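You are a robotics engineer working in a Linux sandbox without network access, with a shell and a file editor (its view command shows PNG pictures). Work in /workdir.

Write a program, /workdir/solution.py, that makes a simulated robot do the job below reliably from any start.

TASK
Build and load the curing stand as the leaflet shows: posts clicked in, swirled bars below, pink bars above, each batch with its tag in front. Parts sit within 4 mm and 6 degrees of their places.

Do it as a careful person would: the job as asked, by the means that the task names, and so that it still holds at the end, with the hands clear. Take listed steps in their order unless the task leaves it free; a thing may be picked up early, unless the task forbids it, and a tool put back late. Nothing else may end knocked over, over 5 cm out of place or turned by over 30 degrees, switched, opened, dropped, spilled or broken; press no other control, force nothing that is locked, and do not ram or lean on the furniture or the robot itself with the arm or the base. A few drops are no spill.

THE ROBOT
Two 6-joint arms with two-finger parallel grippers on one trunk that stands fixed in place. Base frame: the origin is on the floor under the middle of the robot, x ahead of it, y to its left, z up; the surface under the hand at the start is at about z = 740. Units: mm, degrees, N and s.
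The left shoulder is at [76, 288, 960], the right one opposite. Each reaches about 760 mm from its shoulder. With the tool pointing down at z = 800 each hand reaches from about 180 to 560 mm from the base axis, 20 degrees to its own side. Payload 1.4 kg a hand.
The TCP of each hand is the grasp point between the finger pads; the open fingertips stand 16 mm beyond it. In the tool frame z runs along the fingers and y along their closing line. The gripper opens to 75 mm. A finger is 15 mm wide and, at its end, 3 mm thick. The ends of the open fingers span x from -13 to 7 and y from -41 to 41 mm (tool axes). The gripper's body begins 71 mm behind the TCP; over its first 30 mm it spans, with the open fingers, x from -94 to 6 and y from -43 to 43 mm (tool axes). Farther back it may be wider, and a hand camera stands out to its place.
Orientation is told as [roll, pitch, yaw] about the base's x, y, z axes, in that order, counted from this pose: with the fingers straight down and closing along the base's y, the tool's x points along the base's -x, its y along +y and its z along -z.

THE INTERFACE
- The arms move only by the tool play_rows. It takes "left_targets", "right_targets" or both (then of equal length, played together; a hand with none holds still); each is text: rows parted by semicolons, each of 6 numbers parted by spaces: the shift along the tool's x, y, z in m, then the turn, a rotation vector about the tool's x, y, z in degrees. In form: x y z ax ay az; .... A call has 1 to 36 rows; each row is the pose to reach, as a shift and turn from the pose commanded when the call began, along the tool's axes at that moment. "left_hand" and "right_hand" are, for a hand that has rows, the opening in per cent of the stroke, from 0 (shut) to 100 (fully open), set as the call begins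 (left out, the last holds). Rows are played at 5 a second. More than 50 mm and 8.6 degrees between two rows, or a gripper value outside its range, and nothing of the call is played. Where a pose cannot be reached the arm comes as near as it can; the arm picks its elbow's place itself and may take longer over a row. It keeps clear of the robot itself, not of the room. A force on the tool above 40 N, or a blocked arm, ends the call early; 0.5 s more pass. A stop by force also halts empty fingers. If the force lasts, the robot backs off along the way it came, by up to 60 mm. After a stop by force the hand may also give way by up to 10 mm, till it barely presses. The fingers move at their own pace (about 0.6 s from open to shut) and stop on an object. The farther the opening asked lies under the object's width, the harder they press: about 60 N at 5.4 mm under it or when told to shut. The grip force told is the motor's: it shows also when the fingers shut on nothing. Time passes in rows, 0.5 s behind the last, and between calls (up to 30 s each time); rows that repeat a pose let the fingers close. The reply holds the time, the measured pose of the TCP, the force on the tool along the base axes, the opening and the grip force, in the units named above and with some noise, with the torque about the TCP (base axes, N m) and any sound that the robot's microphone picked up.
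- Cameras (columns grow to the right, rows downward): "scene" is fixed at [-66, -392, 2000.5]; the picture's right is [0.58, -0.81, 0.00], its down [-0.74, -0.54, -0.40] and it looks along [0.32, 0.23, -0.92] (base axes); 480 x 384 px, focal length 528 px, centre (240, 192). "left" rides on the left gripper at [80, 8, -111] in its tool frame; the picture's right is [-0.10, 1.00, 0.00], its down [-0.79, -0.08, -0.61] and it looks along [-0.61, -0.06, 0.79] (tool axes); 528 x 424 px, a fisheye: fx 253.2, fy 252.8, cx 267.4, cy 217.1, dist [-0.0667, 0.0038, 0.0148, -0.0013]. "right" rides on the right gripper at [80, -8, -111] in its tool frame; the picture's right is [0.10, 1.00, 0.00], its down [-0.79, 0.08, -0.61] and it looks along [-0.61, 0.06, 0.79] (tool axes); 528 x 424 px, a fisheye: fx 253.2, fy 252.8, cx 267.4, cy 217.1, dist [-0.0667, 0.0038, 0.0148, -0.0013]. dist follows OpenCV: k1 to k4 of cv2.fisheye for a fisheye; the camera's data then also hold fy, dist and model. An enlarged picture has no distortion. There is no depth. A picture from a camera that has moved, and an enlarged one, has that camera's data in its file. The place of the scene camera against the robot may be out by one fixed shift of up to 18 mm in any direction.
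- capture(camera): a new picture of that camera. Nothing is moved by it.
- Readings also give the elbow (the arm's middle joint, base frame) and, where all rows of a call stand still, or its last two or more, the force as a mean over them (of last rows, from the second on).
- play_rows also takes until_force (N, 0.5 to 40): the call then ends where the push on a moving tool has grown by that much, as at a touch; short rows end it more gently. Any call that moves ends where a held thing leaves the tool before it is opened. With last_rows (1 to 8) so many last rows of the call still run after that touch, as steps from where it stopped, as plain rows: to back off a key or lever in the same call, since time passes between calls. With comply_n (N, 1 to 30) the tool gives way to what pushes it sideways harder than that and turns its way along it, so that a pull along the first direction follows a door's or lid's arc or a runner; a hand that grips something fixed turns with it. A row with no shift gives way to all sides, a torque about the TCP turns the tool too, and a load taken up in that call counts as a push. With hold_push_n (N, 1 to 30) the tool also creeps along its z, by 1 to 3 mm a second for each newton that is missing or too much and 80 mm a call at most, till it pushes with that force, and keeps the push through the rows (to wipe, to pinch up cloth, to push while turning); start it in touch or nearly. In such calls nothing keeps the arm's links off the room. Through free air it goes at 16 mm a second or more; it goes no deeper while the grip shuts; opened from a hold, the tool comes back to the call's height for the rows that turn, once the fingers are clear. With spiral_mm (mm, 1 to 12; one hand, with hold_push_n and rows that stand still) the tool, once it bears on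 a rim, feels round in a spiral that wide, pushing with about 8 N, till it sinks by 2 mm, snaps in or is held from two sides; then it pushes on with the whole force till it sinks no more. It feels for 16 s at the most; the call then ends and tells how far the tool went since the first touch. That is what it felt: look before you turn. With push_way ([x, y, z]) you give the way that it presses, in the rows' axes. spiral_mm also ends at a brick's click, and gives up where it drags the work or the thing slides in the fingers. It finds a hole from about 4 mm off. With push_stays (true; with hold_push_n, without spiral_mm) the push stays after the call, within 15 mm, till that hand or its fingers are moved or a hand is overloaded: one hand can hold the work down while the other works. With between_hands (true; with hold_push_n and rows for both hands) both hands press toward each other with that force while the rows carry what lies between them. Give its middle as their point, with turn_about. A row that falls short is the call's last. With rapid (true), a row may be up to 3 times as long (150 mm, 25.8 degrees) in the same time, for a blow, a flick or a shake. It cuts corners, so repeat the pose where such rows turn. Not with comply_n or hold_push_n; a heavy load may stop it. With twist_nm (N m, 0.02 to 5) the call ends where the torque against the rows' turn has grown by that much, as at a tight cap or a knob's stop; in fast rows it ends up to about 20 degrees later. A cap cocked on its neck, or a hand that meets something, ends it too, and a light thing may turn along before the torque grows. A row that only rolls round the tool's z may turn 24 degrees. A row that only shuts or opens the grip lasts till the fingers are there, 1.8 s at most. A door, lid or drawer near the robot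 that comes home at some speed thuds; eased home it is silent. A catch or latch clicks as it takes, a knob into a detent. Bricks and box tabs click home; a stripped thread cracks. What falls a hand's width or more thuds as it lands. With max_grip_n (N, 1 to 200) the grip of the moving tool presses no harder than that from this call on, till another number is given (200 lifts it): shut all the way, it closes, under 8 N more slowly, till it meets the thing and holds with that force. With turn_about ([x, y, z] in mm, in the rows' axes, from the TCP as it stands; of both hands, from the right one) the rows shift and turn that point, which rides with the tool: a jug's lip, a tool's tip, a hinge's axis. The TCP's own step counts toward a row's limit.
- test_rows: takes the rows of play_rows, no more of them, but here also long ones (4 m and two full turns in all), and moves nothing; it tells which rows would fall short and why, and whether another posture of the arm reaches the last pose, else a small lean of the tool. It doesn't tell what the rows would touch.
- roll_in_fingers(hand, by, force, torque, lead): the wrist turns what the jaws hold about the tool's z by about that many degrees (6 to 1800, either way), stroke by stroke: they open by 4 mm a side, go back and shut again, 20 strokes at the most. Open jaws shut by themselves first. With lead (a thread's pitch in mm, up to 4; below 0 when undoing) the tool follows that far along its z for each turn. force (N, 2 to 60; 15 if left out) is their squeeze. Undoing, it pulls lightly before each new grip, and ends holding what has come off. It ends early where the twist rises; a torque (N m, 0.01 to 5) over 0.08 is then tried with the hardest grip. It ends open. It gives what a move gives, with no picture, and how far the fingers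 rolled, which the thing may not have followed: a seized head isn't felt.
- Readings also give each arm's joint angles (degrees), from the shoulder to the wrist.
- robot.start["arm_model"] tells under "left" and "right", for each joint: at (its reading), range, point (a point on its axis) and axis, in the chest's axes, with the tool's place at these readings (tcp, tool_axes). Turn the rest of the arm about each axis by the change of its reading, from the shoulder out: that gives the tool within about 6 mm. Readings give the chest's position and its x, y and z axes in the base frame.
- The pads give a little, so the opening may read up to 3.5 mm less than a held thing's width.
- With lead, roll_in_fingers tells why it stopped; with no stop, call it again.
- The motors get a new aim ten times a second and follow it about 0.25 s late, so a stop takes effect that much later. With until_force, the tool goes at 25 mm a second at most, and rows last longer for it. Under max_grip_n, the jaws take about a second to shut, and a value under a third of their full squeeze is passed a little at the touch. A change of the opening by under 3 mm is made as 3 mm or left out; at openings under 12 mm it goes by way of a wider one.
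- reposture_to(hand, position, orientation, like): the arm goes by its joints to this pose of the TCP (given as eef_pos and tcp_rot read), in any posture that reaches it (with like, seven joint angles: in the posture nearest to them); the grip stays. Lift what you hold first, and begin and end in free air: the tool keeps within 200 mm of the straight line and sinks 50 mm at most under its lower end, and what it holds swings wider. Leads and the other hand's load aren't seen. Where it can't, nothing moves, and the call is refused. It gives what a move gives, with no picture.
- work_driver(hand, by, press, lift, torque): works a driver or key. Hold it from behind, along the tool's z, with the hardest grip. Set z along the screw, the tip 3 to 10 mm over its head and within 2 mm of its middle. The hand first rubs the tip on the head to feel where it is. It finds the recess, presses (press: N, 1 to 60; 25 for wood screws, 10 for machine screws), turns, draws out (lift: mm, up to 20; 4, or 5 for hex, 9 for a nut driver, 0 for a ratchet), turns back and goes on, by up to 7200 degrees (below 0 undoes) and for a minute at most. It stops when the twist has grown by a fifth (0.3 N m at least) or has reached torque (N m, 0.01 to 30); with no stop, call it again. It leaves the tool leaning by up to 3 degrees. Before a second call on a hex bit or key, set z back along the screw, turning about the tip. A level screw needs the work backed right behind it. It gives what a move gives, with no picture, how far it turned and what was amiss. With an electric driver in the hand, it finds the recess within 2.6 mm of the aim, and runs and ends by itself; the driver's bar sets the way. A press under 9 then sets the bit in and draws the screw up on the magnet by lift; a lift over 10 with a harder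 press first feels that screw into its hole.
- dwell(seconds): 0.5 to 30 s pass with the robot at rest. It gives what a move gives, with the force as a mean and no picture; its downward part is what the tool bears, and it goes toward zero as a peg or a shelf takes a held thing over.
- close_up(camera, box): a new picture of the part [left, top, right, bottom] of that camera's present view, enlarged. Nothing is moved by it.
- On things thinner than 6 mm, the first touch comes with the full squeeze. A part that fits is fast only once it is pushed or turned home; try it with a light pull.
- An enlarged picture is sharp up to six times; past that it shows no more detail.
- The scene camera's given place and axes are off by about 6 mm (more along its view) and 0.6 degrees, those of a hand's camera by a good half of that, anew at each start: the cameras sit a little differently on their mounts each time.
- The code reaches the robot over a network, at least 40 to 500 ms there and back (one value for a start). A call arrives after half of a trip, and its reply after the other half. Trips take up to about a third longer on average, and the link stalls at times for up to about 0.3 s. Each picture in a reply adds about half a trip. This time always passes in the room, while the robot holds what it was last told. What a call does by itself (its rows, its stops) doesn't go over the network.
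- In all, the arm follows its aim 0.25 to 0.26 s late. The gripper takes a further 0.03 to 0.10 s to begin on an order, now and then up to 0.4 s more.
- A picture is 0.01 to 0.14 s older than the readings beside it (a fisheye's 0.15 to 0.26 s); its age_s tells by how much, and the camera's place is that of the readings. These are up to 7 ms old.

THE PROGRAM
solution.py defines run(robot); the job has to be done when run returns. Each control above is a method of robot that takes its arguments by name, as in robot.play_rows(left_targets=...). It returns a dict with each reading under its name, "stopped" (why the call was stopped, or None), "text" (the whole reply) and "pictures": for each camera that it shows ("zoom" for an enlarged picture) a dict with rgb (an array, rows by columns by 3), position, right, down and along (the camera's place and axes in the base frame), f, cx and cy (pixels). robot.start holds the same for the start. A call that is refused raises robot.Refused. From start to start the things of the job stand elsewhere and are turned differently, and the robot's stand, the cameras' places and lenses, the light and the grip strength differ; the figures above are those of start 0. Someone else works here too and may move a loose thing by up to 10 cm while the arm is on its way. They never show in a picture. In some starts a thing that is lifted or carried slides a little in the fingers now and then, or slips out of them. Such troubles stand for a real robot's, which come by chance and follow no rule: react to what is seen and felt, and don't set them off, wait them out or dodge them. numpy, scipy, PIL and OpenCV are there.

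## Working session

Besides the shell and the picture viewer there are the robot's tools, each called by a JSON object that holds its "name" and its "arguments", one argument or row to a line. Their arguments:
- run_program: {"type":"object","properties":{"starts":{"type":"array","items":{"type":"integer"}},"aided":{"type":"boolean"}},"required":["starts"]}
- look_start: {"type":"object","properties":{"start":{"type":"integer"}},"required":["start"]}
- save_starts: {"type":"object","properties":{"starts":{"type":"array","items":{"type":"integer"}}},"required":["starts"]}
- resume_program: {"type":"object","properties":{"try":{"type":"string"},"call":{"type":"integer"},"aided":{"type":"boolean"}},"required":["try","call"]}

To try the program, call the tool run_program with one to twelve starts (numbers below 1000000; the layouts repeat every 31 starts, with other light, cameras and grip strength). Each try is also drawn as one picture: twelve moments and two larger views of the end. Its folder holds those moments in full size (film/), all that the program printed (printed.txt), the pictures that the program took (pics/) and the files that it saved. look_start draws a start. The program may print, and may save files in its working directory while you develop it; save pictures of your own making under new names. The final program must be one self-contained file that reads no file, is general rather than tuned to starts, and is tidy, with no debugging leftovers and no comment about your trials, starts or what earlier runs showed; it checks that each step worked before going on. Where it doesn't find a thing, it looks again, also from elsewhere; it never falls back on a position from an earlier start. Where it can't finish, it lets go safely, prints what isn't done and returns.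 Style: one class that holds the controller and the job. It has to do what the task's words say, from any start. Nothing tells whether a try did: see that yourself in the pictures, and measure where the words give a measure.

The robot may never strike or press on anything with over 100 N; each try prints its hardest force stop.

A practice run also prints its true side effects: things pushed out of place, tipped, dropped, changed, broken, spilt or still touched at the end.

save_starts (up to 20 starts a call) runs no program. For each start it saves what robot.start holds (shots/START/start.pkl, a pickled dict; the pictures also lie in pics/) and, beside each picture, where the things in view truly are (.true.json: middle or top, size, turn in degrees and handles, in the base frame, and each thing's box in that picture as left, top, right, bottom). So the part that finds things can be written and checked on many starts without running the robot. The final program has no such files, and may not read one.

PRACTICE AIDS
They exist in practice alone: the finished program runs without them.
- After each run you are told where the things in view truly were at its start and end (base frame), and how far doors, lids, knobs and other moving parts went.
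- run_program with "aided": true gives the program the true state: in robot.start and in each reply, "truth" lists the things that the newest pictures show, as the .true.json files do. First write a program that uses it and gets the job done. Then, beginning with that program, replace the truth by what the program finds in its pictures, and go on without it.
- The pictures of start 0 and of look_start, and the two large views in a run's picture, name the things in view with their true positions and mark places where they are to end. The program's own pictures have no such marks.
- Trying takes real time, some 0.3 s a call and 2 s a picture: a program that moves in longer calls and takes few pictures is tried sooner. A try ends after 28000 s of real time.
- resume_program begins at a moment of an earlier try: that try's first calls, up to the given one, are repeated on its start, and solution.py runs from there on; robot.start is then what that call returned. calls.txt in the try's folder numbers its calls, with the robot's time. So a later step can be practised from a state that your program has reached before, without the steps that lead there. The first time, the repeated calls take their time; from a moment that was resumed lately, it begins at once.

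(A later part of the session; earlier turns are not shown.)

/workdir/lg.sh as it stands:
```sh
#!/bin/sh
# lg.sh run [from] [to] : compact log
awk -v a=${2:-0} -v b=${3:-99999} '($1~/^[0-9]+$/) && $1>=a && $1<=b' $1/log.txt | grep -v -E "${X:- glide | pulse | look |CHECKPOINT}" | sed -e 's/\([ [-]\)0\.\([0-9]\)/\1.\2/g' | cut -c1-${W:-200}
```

```bash
cd /workdir && X="CHECKPOINT| look |glide|grip| pulse" W=200 sh lg.sh runs/036_start67 195 330 | cut -d' ' -f1,3- | sed 's/ st \[/ [/' | head -50
```

```text
195 close [-.45 .16 1.27 .30 1.85 -.12] [-.24 .57 .14]
195 miss [-.63 -2.87 -7.2 -2.31 .31 .17]
198 trim left 8.2y* 8.7x* 4.8x .6x [.25 .21 -1.49 .63 .78 .06] [-.05 .09 -.27 -.36 -.08 -.12]
200 close [.06 -.05 .06 .06 -.25 -.03] [.22 .27 .13]
200 miss [-.42 1.59 3.9 -.99 2.13 .15]
213 trim left 4.6y* 8.5y* 4.5x 3.1x 3.1x 2.4x 1.7x 2.4y 2.7y 1.6x 2.3x 4.2y 3.4x .6x [.13 .28 -.40 -.33 .07 .10] [-.09 .11 -.37 -.04 .08 -.06]
215 close [.20 -.01 .07 -.01 -.87 .09] [.19 .22 .00]
215 miss [.24 .43 .20 .38 -.06 -.05]
218 close [-.04 .14 .05 -.10 .19 .12] [-.33 -.07 -.84]
218 in [-1.09 .24 -1.77 -.52 1.61 .06] seen [-.77 .23 -.97 -.58 1.58 .16] [-3.0 3.9 3.1]
221 close [.14 .12 -.12 .26 -.71 -.10] [.17 .11 .21]
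221 miss [1.20 .18 -2.43 1.20 .67 -.10]
241 trim left 4.0x 1.6x 1.6x 2.9x 1.4x 1.2x 1.7y 2.0y 3.0x 2.2x 4.0y 4.3x* 4.6x 1.4y 3.4x 1.8y 2.0y 3.0y 2.3y 2.5x [-.79 .23 -.37 .14 -.67 -.00] [-.09 .01 -.40 .12 .02 -.03]
243 close [-.20 .29 .74 .29 1.09 -.13] [-.08 .00 .07]
243 miss [.42 -2.39 -2.05 .28 -2.21 .01]
246 trim left 6.8y* 4.4y 1.9x .5y [.04 .07 -.30 .43 .46 -.12] [-.18 .04 -.40 .03 -.00 -.08]
248 close [.12 .04 .06 .09 -.63 -.01] [.24 .34 -.00]
248 miss [.09 2.20 1.87 -.56 2.60 .31]
255 trim left 6.3y* 9.5y* 9.3x* 6.1y* 11.0x* 2.3y 2.0y .6y [-.08 .33 -.26 -.04 .27 .07] [-.16 .14 -.40 .03 -.01 -.17]
257 close [-.01 .25 .31 .19 .13 -.01] [.06 .07 .03]
257 miss [1.09 -2.16 -1.71 .20 -3.3 -.11]
272 trim left 6.2y* 7.6x* 3.2y 2.8y 2.1y 1.9y 1.3y 1.9x 2.4x 1.8y 1.8x 1.8y 1.1y 1.2y 1.2y 1.0y [.88 -.40 .70 -.29 .85 .11] [-.13 .14 -.40 .11 .02 -.15]
274 close [.06 .14 .07 .13 -.37 .02] [.14 .21 .03]
274 miss [.61 .88 -.69 .45 -.83 -.01]
277 trim left 2.5y 2.6y 1.7y .8x [.44 -.06 1.26 -.15 .66 .11] [-.13 .14 -.40 .06 -.00 -.15]
279 close [.03 .16 .09 .07 -.17 .08] [.05 .09 .10]
279 miss [-.21 -.41 -.80 -.02 -.62 -.15]
282 close [.19 .03 -.15 .30 -.95 -.15] [-.19 .13 -1.09]
282 in [1.41 -.21 -.96 -.70 -2.32 -.03] seen [1.58 -.33 .11 -.76 -2.34 .01] [-5.6 7.4 4.1]
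285 close [-.00 .14 .19 .09 .01 .01] [.08 .14 .14]
285 miss [-1.18 -.16 -3.7 .76 -.43 -.00]
288 trim left 3.9x* 3.1y 1.2y .6x [.22 -.40 1.48 -.16 .08 .09] [-.12 .17 -.36 .09 -.04 -.14]
290 close [.01 .15 .26 .15 -.09 .03] [-.09 .03 .02]
290 miss [-1.13 -.94 -2.17 .33 .13 -.22]
292 trim left 3.8x 1.2x 1.0z [.49 -.62 2.45 -.54 .16 .06] [-.12 .17 -.36 .09 .01 -.14]
294 close [.03 .11 .15 .10 -.18 .05] [.02 .08 .08]
294 miss [-.06 .07 -2.35 .54 -.15 -.20]
297 close [.14 .09 -.15 .26 -.74 -.11] [.34 .64 -1.03]
297 in [.92 -.13 -1.05 -1.16 -2.52 .18] seen [.56 -.68 -.06 -1.21 -2.55 .13] [-3.2 3.4 3.8]
300 close [-.01 .18 .26 .13 .03 .04] [.21 .31 .11]
300 miss [.85 .57 -3.8 1.45 .12 -.10]
306 trim left 2.8x* 3.0x* 3.4x* 3.1y 1.0y 1.2y .7y [.20 -.03 -.25 -.23 .18 .11] [-.13 .11 -.40 .15 -.07 -.14]
308 close [-.30 .21 1.01 .18 1.52 -.09] [.13 .12 .02]
308 miss [-.60 -.11 -.21 .63 .03 -.13]
312 trim left 2.0x 4.2y 2.4y 1.3x .5r [.23 .37 .00 -.75 .26 .20] [-.13 .11 -.40 -.02 .02 -.14]
314 close [.24 .14 -.26 .48 -1.27 -.24] [.25 .31 -.01]
314 miss [-1.19 1.20 1.10 .97 2.63 .07]
325 trim left 4.0x* 7.1y* 4.4y 2.3y 2.3x 3.0x 2.2x 1.1x 1.3y 2.1x 1.1y .7p [-.29 .54 .30 -.81 -1.01 -.17] [-.20 .30 -.20 .20 .10 -.19]
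327 close [.01 .15 .21 .12 -.04 .06] [.07 .13 .08]
327 miss [.90 -1.56 -1.67 .57 -1.93 .10]
```

```bash
cd /workdir && ls && wc -l core.py parts/* && cat whole.py
```

```text
__pycache__
an1.py
an2.py
an3.py
arr.py
build.sh
core.py
core_run031.py
core_run033.py
crop.py
ctl0.py
desc.py
dev.py
dry.py
dry.sh
dry2.py
dry3.py
dry4.py
dry5.py
ed.py
exp1.py
exp2.py
exp3.py
exp4.py
fo.py
fo2.py
ft.py
gc.py
gs.py
kin.py
ld.py
leans.py
lg.sh
lib0.py
log.txt
log6.pkl
mont.py
off.py
parts
parts_bak1
parts_bak2
parts_bak3
parts_bak4
pics
posts_only.py
pulses.pkl
rows.py
runs
seen.py
shots
sl.py
solution.py
st.py
start0
stress.py
sups.py
t1.py
t10.py
t11.py
t12.py
t13.py
t14.py
t2.py
t3.py
t4.py
t5.py
t6.py
t7.py
t8.py
t9.py
v
v1.py
v10.py
v11.py
v2.py
v3.py
v4.py
v5.py
v6.py
v7.py
v8.py
v9.py
vis0.py
w1.py
w2.py
w3.py
whole.py
z1.py
zc.py
  1737 core.py
   133 parts/a_geometry.py
   327 parts/b_models.py
   422 parts/c_seeing.py
   239 parts/d_moving.py
   148 parts/e_job.py
   468 parts/f_job.py
  3474 total
import sys; sys.path.insert(0,'/workdir')
from dev import *
def run(robot):
    j=Dev(robot); guarded(j,j.work)
```

```bash
cd /workdir && cat parts/a_geometry.py parts/b_models.py
```

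```text
"""Builds and loads the soap curing stand in the leaflet's order.

The hand cameras fit outline models of the parts.  A Kalman filter learns from these fits how far
each arm truly is from its readings, and every part is steered to its seat by sight.
Units are mm, degrees and N; poses are 4 x 4 matrices in the base frame.
"""
import re
from collections import Counter
from contextlib import suppress
from functools import lru_cache
from itertools import islice, product
from types import SimpleNamespace as Bag

import cv2
import numpy as np
from scipy.spatial.transform import Rotation

TABLE = 740.0
SIDE = {'left': 1, 'right': -1}
DOWN = np.diag([-1.0, 1.0, -1.0])
JOINT_LOW, JOINT_HIGH = np.array([-120, -60, 21, -86, -84, -115]), np.array([120, 110, 165, 86, 84, 115])


# ---------------------------------------------------------------- poses and arm geometry

def rx(a):
    c, s = np.cos(np.radians(a)), np.sin(np.radians(a))
    return np.array([[1, 0, 0], [0, c, -s], [0, s, c]])


def ry(a):
    c, s = np.cos(np.radians(a)), np.sin(np.radians(a))
    return np.array([[c, 0, s], [0, 1, 0], [-s, 0, c]])


def rz(a):
    c, s = np.cos(np.radians(a)), np.sin(np.radians(a))
    return np.array([[c, -s, 0], [s, c, 0], [0, 0, 1]])


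def pose(p=(0, 0, 0), R=np.eye(3)):
    T = np.eye(4)
    T[:3, :3], T[:3, 3] = R, p
    return T


def inv(T):
    return pose(-T[:3, :3].T @ T[:3, 3], T[:3, :3].T)


def apply(T, points):
    return np.asarray(points, float) @ T[:3, :3].T + T[:3, 3]


def nudged(T, step):
    """T shifted, and turned about its own origin, by a step given in the outer frame's axes."""
    return pose(T[:3, 3] + step[:3], Rotation.from_rotvec(step[3:], degrees=True).as_matrix() @ T[:3, :3])


def offset(A, B):
    """The step that nudges A to B."""
    return np.r_[B[:3, 3] - A[:3, 3], Rotation.from_matrix(B[:3, :3] @ A[:3, :3].T).as_rotvec(degrees=True)]


def riding(arm):
    """The matrix that turns a body's step into the step of a point at arm from its origin."""
    rows = np.eye(6)
    rows[:3, 3:] = np.radians(np.cross(arm, np.eye(3)))
    return rows


def raised(T, height):
    return pose((0, 0, height)) @ T


def heading(T):
    return np.degrees(np.arctan2(T[1, 0], T[0, 0]))


def unit(v):
    return v / (np.linalg.norm(v, axis=-1, keepdims=True) + 1e-12)


def tool_turn(yaw=0.0, tilt=0.0):
    """Fingers down, then swung ahead by tilt about their closing line, then turned by yaw."""
    return rz(yaw) @ ry(-tilt) @ DOWN


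def shoulder(hand):
    return np.array([60.0, 300.0 * SIDE[hand], 960.0])


def chain(hand, q):
    """The tool's pose and the Jacobian (mm and degrees per degree) at the six joint angles q."""
    A = rz(q[0])
    B = A @ ry(q[1])
    C = B @ ry(q[2] - 90)
    D = C @ ry(q[3] - 90)
    R = D @ rx(q[4]) @ rz(q[5]) @ DOWN
    links = [shoulder(hand), A @ [20, 0, 0], B @ [0, 0, 264], C @ [245, 0, 60], D @ [0, 0, -74], np.zeros(3)]
    points = np.cumsum(links, 0)
    tcp = points[-1] + R @ [44, 0, 166.3]
    axes = np.array([A[:, 2], A[:, 1], A[:, 1], A[:, 1], D[:, 0], -R[:, 2]])
    return pose(tcp, R), np.c_[np.radians(np.cross(axes, tcp - points)), axes].T


def joints(hand, T, least_bend=0.0):
    """The joint angles that bring the tool to T, or as near as an arm with that bend at the elbow comes."""
    R = T[:3, :3]
    wrist = T[:3, 3] - R @ [44, 0, 166.3] - shoulder(hand)
    swing = np.degrees(np.arctan2(wrist[1], wrist[0]))
    M = rz(-swing) @ R @ DOWN
    pitch = np.degrees(np.arctan2(M[0, 2], M[2, 2]))
    v = rz(-swing) @ wrist + ry(pitch) @ [0, 0, 74] - [20, 0, 0]
    upper, fore = 264.0, np.hypot(245, 60)
    bend = np.arccos(np.clip((v[0] ** 2 + v[2] ** 2 - upper ** 2 - fore ** 2) / (2 * upper * fore), -1, 1))
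    bend = max(bend, np.radians(least_bend))
    lift = np.degrees(np.arctan2(v[0], v[2]) - np.arctan2(fore * np.sin(bend), upper + fore * np.cos(bend)))
    elbow = np.degrees(bend + np.arctan2(60, 245))
    return np.array([swing, lift, elbow, pitch + 180 - lift - elbow,
                     np.degrees(np.arcsin(-M[1, 2])), np.degrees(np.arctan2(M[1, 0], M[1, 1]))])


def friction(q):
    """Degrees by which each joint trails its command; the shoulder's share grows with its load."""
    reach = 20 + 264 * np.sin(np.radians(q[1])) + 252 * np.sin(np.radians(q[1] + q[2] - 14))
    return np.array([0.36, 0.25 + 0.0026 * reach, 0.9, 0.78, 0.68, 0.6])


def joint_margin(q):
    """Degrees left to the nearest end of a joint's useful range; a nearly straight elbow counts threefold."""
    return min(((q - JOINT_LOW) / [1, 1, 3, 1, 1, 1]).min(), (JOINT_HIGH - q).min())


# ---------------------------------------------------------------- shapes of the parts

# Colour weights under which an outline is a step down from inside to outside; ANY takes every step.
WOOD, DARK_WOOD, PINK = (1.2, 0.3, -1.0), (1.0, -0.9, -0.6), (1.0, -2.0, 1.0)
BRIGHT, DARK, ANY = (0.4, 0.4, 0.2), (-0.4, -0.4, -0.2), (0.0, 0.0, 0.0)

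# A shelf's origin is under the middle of its frame; y runs along it and the tag holder is at -x.
SHELF_TOP, POCKET_FLOOR = 17.0, 8.0
POCKETS = 48.0 * (np.arange(6) - 2.5)
HOLES = [(44.0 * i, 156.0 * j) for i in (1, -1) for j in (1, -1)]
SLOT_X, SLOT_FLOOR = -65.5, 5.0
# Bars, tags and the rack have their origin in the middle; half sizes:
BAR, TAG, RACK = np.array([41.5, 14.0, 30.0]), np.array([1.5, 25.0, 18.0]), np.array([20.0, 170.0, 9.0])
RACK_POSTS, RACK_TAGS = (-75.0, -25.0, 25.0, 75.0), (-135.0, 135.0)
# A post's origin is the middle of its lower shoulder.
POST_RADIUS, POST_BODY, PEG_RADIUS, TIP_RADIUS, PEG_UP, PEG_DOWN = 8.0, 86.0, 4.0, 3.4, 23.5, 11.0


def inside(points, T, boxes, grow=0.0):
    """Which points lie in one of the boxes of a body at T."""
    local = apply(inv(T), points)[:, None]
    return ((local > boxes[:, 0] - grow) & (local < boxes[:, 1] + grow)).all(2).any(1)


def solids(bodies):
    """The boxes of bodies, each given as (pose, boxes), by their middles, axes and half sizes."""
    rows = [(apply(T, (low + high) / 2), T[:3, :3], (high - low) / 2) for T, boxes in bodies for low, high in boxes]
    return tuple(map(np.array, zip(*rows)))


def gap(points, obstacles, enough=20.0):
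    """How far the points stay from the solids; below zero inside one."""
    middles, axes, halves = obstacles
    span = np.einsum('nij,nj->ni', np.abs(axes), halves) + enough
    near = ((middles + span > points.min(0)) & (middles - span < points.max(0))).all(1)
    if not near.any():
        return enough
    points = points[points[:, 2] < (middles + span)[near, 2].max()]
    beyond = np.abs((points - middles[near, None]) @ axes[near]) - halves[near, None]
    return np.maximum(np.maximum(beyond[..., 0], beyond[..., 1]), beyond[..., 2]).min(initial=enough)


def lattice(low, high, step):
    axes = [np.linspace(a, b, int(np.ceil((b - a) / step)) + 1) for a, b in zip(low, high)]
    return np.stack(np.meshgrid(*axes, indexing='ij'), -1).reshape(-1, 3)


def skin(low, high, step):
    points = lattice(low, high, step)
    return points[(np.isclose(points, low) | np.isclose(points, high)).any(1)]


def line(a, b, outward, colour, step=4.0):
    """Outline samples, a row each: point, tangent, outward direction, colour weights."""
    a, b = np.array(a, float), np.array(b, float)
    n = max(1, round(np.linalg.norm(b - a) / step))
    points = a + ((np.arange(n) + 0.5) / n)[:, None] * (b - a)
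    return np.c_[points, np.tile(np.r_[unit(b - a), outward, colour], (n, 1))]


def arc(centre, radius, angles, sense, colour):
    out = np.c_[np.cos(np.radians(angles)), np.sin(np.radians(angles)), 0 * angles]
    return np.c_[centre + radius * out, np.cross([0, 0, 1], out), sense * out, np.tile(colour, (len(out), 1))]


def shelf_outline(green):
    top, rows = SHELF_TOP, []
    for s in (-1, 1):
        rows += [line((57, 2 * s, top), (57, 168 * s, top), (1, 0, 0), WOOD),
                 line((-57, 36 * s, top), (-57, 168 * s, top), (-1, 0, 0), WOOD),
                 line((-72, 33 * s, top), (-59, 33 * s, top), (0, s, 0), WOOD),
                 line((-74, 0, top), (-74, 31 * s, top), (-1, 0, 0), WOOD),
                 line((SLOT_X + 2.15 * s, -24, top), (SLOT_X + 2.15 * s, 24, top), (-s, 0, 0), WOOD)]
        for a, b in ((-54, -34), (34, 54)) if green else ((-54, 54),):
            rows.append(line((a, 170 * s, top), (b, 170 * s, top), (0, s, 0), WOOD))
        if not green:
            rows.append(line((-41, 136 * s, top), (41, 136 * s, top), (0, -s, 0), WOOD))
        for y in POCKETS:
            rows.append(line((44 * s, y - 13, top), (44 * s, y + 13, top), (-s, 0, 0), WOOD))
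            rows += [line((23 * s + 6 * t, y - 10, 8), (23 * s + 6 * t, y + 10, 8), (t, 0, 0), WOOD) for t in (-1, 1)]
        for k, (a, b) in product(range(-2, 3), ((-41, -33), (-12, 12), (33, 41))):
            rows.append(line((a, 48 * k + 8 * s, 16.7), (b, 48 * k + 8 * s, 16.7), (0, s, 0), WOOD))
    rows += [arc((x, y, top), 4.8 if green else 4.4, np.arange(0.0, 360, 20), -1, WOOD) for x, y in HOLES]
    return np.vstack(rows)


def box_outline(half, eye, colour, crease, step, inset):
    """The edges of a box that show from eye, inset for their rounding; a crease steps down from the top to the side."""
    rows = []
    for along, si, sj in product(range(3), (-1, 1), (-1, 1)):
        i, j = [k for k in range(3) if k != along]
        ni, nj, t = si * np.eye(3)[i], sj * np.eye(3)[j], np.eye(3)[along]
        middle = (ni + nj) * (half - inset)
        facing = unit(eye - middle) @ np.c_[ni, nj]
        spacing = step / max(np.linalg.norm(np.cross(t, unit(eye - middle))), 0.15)
        ends = middle - t * max(half[along] - 2, 0.5), middle + t * max(half[along] - 2, 0.5)
        if facing.min() < 0 < facing.max():
            rows.append(line(*ends, ni + nj, colour, spacing))
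        elif facing.min() > 0.1 and crease is not None and j == 2:
            rows.append(line(*ends, ni - nj, crease, spacing))
    return np.vstack(rows)


def post_outline(eye):
    """Both shoulders, the sides, the flat end of the lower peg and the round end of the upper one."""
    toward, ball = np.degrees(np.arctan2(eye[1], eye[0])), np.array([0, 0, POST_BODY + PEG_UP - TIP_RADIUS])
    rows = [arc((0, 0, z), radius, toward + np.arange(-60.0, 61, 10), 1, ANY) for z, radius in ((0, POST_RADIUS), (-PEG_DOWN, PEG_RADIUS))]
    for s in (-1, 1):
        rows.append(arc((0, 0, POST_BODY), POST_RADIUS, toward + s * np.arange(130.0, 149, 3), 1, DARK))
        for radius, a, b in ((POST_RADIUS, 2, POST_BODY - 2), (PEG_RADIUS, -PEG_DOWN, -PEG_DOWN + 5), (TIP_RADIUS, POST_BODY + 6, ball[2])):
            out = rz(toward + s * np.degrees(np.arccos(min(1.0, radius / np.hypot(*eye[:2])))))[:, 0]
            rows.append(line(radius * out + [0, 0, a], radius * out + [0, 0, b], out, ANY, 2.5))
    facing = rz(toward) @ ry(np.degrees(np.arccos(unit(eye - ball)[2])))
    return np.vstack(rows + [placed(pose(ball, facing), arc(0, TIP_RADIUS, np.arange(120.0, 241, 7.5), 1, DARK))])


def finger_outline(opening):
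    rows, y = [], opening / 2
    for s in (-1, 1):
        rows += [line((6.0, s * (y + 2.45), 12), (6.3, s * (y + 6.5), -12), (0, s, 0), DARK, 1.5),
                 line((7.0, s * (y + 9.5), -22), (7.0, s * (y + 17.9), -42), (0, s, 0), DARK, 2),
                 line((-14.6, s * y, 6), (-30.4, s * y, -18), (0, -s, 0), DARK, 1.5),
                 line((4.4, s * (y + 0.7), 16), (4.4, s * (y + 2.0), 16), (0, 0, 1), DARK, 0.25)]
    return np.vstack(rows)


def hand_boxes(opening):
    """The gripper and its camera as boxes (low corner, high corner) in the tool frame."""
    steps = ((16, 0, -16, 4.5), (0, -16, -28, 7), (-16, -38, -45, 16), (-38, -50, -65, 22), (-50, -70, -94, 22))
    boxes = [((back, min(s * opening / 2, s * (opening / 2 + thick)), rear),
              (7, max(s * opening / 2, s * (opening / 2 + thick)), front))
             for front, rear, back, thick in steps for s in (-1, 1)]
    return np.array(boxes + [((-94, -45, -220), (7, 45, -60))], float)


@lru_cache(maxsize=64)
def hand_points(opening):
    """Points on the skin of the gripper, its camera and the wrist, in the tool frame."""
    points = [skin((-94, -45, -100), (7, 45, -66), 15), skin((-80, -36, -230), (-8, 36, -110), 40),
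              skin((66, -24, -130), (98, 24, -101), 13), skin((10, -15, -140), (60, 15, -110), 15)]
    for z, s in product((16, 8, 0, -10, -20, -30, -40, -50, -58), (-1, 1)):
        back = np.interp(-z, (-16, 38, 53, 58), (-9, -45, -70, -94))
        thick = np.interp(-z, (-16, 14, 50), (2.5, 6.8, 24.5))
        points += [lattice((back, s * y, z), (4.5 if z > 12 else 7, s * y, z), 10) for y in (opening / 2, opening / 2 + thick)]
    return np.vstack(points)


PAD = np.array([-5.0, 0.0, 6.0])        # the middle of the finger pads in the tool frame
# The trunk and the shoulders, which the arms keep out of by their readings.
ROBOT = solids([(np.eye(4), np.array([((-300, -440, 0), (165, 440, 857)), ((-50, 230, 856), (126, 370, 1060)),
                                      ((-50, -370, 856), (126, -230, 1060))], float))])
SHELF_BOXES = np.array(
    [((50.5 * s - 6.5, -136, 0), (50.5 * s + 6.5, 136, 17)) for s in (-1, 1)]
    + [((-57, 153 * s - 17, 0), (57, 153 * s + 17, 17)) for s in (-1, 1)]
    + [((23 * s - 6, -136, 0), (23 * s + 6, 136, 8)) for s in (-1, 1)]
    + [((-44, 48 * k - 8, 8), (44, 48 * k + 8, 16.7)) for k in range(-2, 3)] + [((-74, -33, 0), (-57, 33, 17))], float)
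SHELF_OUTLINE = {'bottom shelf': shelf_outline(False), 'green shelf': shelf_outline(True)}
BOXES = {'bottom shelf': SHELF_BOXES, 'green shelf': SHELF_BOXES, 'rack': np.array([(-RACK, RACK)]),
         'swirled bar': np.array([(-BAR, BAR)]), 'pink bar': np.array([(-BAR, BAR)]),
         'swirl tag': np.array([(-TAG, TAG)]), 'rose tag': np.array([(-TAG, TAG)]),
         'post': np.array([((-7, -7, 0), (7, 7, POST_BODY)), ((-3, -3, -PEG_DOWN), (3, 3, POST_BODY + PEG_UP))], float)}
# For finding a way a post counts as thick up to its tip, so that it cannot slip between the hand's points.
HULLS = {**BOXES, 'post': np.array([((-7.5, -7.5, 0), (7.5, 7.5, POST_BODY + PEG_UP))])}


def outline(kind, eye):
    """The outline samples of a part as seen from eye, both in the part's own frame."""
    if kind in SHELF_OUTLINE:
        return SHELF_OUTLINE[kind]
    if kind == 'post':
        return post_outline(eye)
    return box_outline(BOXES[kind][0, 1], eye, *{
        'rack': (DARK_WOOD, None, 4, 0.15), 'pink bar': (PINK, BRIGHT, 3, 0.25), 'swirled bar': (ANY, ANY, 3, 0.3),
        'rose tag': (PINK, None, 2, 0.15), 'swirl tag': (ANY, None, 2, 0.15)}[kind])


def crosses(points, eye, boxes, grow, start=0.0):
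    """Which sight lines from the points to the eye run through a box, from start mm along them on."""
    way = eye - points
    length = np.linalg.norm(way, axis=1)
    way = way / length[:, None]
    way[np.abs(way) < 1e-9] = 1e-9
    hit = np.zeros(len(points), bool)
    for low, high in boxes:
        a, b = (low - grow - points) / way, (high + grow - points) / way
        enter, leave = np.minimum(a, b).max(1), np.maximum(a, b).min(1)
        hit |= (enter < leave) & (leave > start) & (enter < length)
    return hit


# ---------------------------------------------------------------- pictures

def project(lens, X):
    """Pixels of points given in the camera's frame."""
    x, y, z = X[..., 0], X[..., 1], X[..., 2]
    if lens.get('model') == 'fisheye':
        radius = np.hypot(x, y) + 1e-9
        angle = np.arctan2(radius, z)
        scale = angle * np.polyval(np.r_[lens['dist'][::-1], 1.0], angle ** 2) / radius
    else:
        scale = 1 / np.maximum(z, 1e-3)
    return np.stack([lens['cx'] + lens['f'] * x * scale, lens['cy'] + lens.get('fy', lens['f']) * y * scale], -1) - 0.5


def sample(image, pixels):
    pixels = np.clip(pixels, -1, 2000).astype(np.float32)
    return cv2.remap(image, pixels[..., 0], pixels[..., 1], cv2.INTER_LINEAR, borderMode=cv2.BORDER_REPLICATE)


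def pixels_of(view, points):
    return project(view.lens, apply(inv(view.tool @ view.mount), points))


def in_picture(view, points):
    X = apply(inv(view.tool @ view.mount), points)
    uv = project(view.lens, X)
    height, width = view.image.shape[:2]
    return (uv > 3).all(1) & (uv < [width - 4, height - 4]).all(1) & (unit(X)[:, 2] > np.cos(np.radians(61)))


def edge_steps(view, rows, reach):
    """Scans across each outline sample (base frame), reach pixels either way at every half pixel.

    Returns the colour steps met, and how each sample's place on its scan changes with its place in space."""
    X = rows[:, :3]
    uv = pixels_of(view, X)
    slope = np.stack([pixels_of(view, X + d) - uv for d in 0.01 * np.eye(3)], 1) / 0.01
    tangent = unit(np.einsum('nk,nkp->np', rows[:, 3:6], slope))
    normal = np.c_[-tangent[:, 1], tangent[:, 0]]
    normal *= np.where(np.einsum('nk,nkp,np->n', rows[:, 6:9], slope, normal) < 0, -1, 1)[:, None]
    across = uv[:, None] + np.arange(-reach - 1, reach + 1.01, 0.5)[None, :, None] * normal[:, None]
    profile = sum(sample(view.image, across + k * tangent[:, None]) for k in (-1, 0, 1)) / 3
    drop, colour = profile[:, :-2] - profile[:, 2:], rows[:, 9:12]
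    any_step = np.sqrt((drop ** 2).mean(2) + 1.5 * (drop[..., 0] - drop[..., 2]) ** 2)
    steps = np.where(colour.any(1)[:, None], np.einsum('nsc,nc->ns', drop, colour), any_step)
    return steps, np.einsum('nkp,np->nk', slope, normal)


def peaks(steps):
    inner = steps[:, 1:-1]
    return np.where((inner >= steps[:, :-2]) & (inner >= steps[:, 2:]), np.maximum(inner, 0), 0)


def nearest_edges(steps):
    """How many pixels each sample lies outside its edge, and a weight for that finding."""
    peak, n = peaks(steps), np.arange(len(steps))
    reach = (peak.shape[1] - 1) / 4
    s = np.linspace(-reach, reach, peak.shape[1])
    best = np.argmax(np.sqrt(peak) * np.exp(-0.4 * (s / reach) ** 2), 1)
    before, here, after = (steps[n, best + k] for k in range(3))
    error = -s[best] - 0.5 * np.clip(0.5 * (before - after) / np.minimum(before - 2 * here + after, -1e-6), -1, 1)
    return error, np.clip((peak[n, best] - 3) / 6, 0, 1) / (1 + (3 * error / reach) ** 2)


def consensus(steps, J, cov):
    """The change, of those that cov allows, which lays most samples on edges; J gives pixels per change."""
    steps, J = steps[::len(J) // 300 + 1], J[::len(J) // 300 + 1]
    peak = peaks(steps)
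    peak = np.pad(peak / (peak + 10), ((0, 0), (8, 8))).astype(np.float32)
    chance, root, n = np.random.default_rng(0), np.linalg.cholesky(cov), np.arange(len(J))
    best = np.zeros((1, len(cov)))
    for scale, blur, count in ((1.5, 5, 1500), (0.5, 4, 60), (0.25, 3, 40), (0.1, 2, 30), (0.04, 1.5, 20)):
        s = np.arange(-12, 13)
        merit = np.max([np.roll(peak, k, 1) * w for k, w in zip(s, np.exp(-0.5 * (s / blur) ** 2))], 0)
        trials = np.r_[best, best.repeat(count, 0) + scale * chance.standard_normal((count * len(best), len(cov)))]
        place = np.clip(np.round(2 * trials @ (J @ root).T).astype(int) + peak.shape[1] // 2, 0, peak.shape[1] - 1)
        score = merit[n, place].mean(1) - 0.002 * (trials ** 2).sum(1)
        best = trials[np.argsort(-score)[:16]]
    return root @ best[0]


def improvement(steps, J, prior, so_far):
    """One robust Gauss-Newton step, and the covariance that it leaves."""
    error, weight = nearest_edges(steps)
    cov = np.linalg.inv(prior + J.T @ (J * weight[:, None]))
    return -cov @ (prior @ so_far + J.T @ (weight * error)), cov


def borne_out(steps):
    """How well each sample has an edge within about a pixel, from 0 to 1."""
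    peak = peaks(steps)
    s = (np.arange(peak.shape[1]) - peak.shape[1] // 2) / 2
    return (np.clip((peak - 3) / 6, 0, 1) * np.clip(2 - np.abs(s), 0, 1)).max(1)


def lever(points, origin, gradient):
    """The gradient with respect to a step (shift and turn) of the body that carries the points."""
    return np.c_[gradient, np.radians(np.cross(points - origin, gradient))]


def placed(T, rows):
    R = T[:3, :3].T
    return np.c_[apply(T, rows[:, :3]), rows[:, 3:6] @ R, rows[:, 6:9] @ R, rows[:, 9:]]


def softened(rgb):
    return cv2.GaussianBlur(rgb.astype(np.float32), (0, 0), 0.6)


def white_balance(rgb):
    """The gains under which the grey of table and floor reads 128."""
    dots = softened(rgb)[::4, ::4].reshape(-1, 3)
    dots = dots[(dots.mean(1) > 75) & (dots.max(1) < 250)]
    grey = np.median(dots, 0)
    for _ in range(3):
        tint = np.ptp(np.log(np.maximum(dots, 1) / grey), axis=1)
        grey = np.median(dots[tint < np.median(tint)], 0)
    return (128 / grey).astype(np.float32)


def unlike_table(colours):
    """From 0 for the table's plain grey to 1 for what is coloured, dark or white."""
    light = colours.mean(-1)
    return np.clip(np.max([np.ptp(colours, axis=-1) / (0.12 * light.clip(20)) - 0.5, (85 - light) / 20, (light - 185) / 20], 0), 0, 1)


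def soap_kind(colours):
    """Which soap has a top face of these colours, if any."""
    if len(colours) < 20:
        return None
    if (colours @ PINK > 0.07 * colours.mean(1)).mean() > 0.7:
        return 'pink bar'
    if (colours @ [1, 0, -1] > 20).mean() > 0.35 and colours.mean(1).std() > 18:
        return 'swirled bar'
    return None
```

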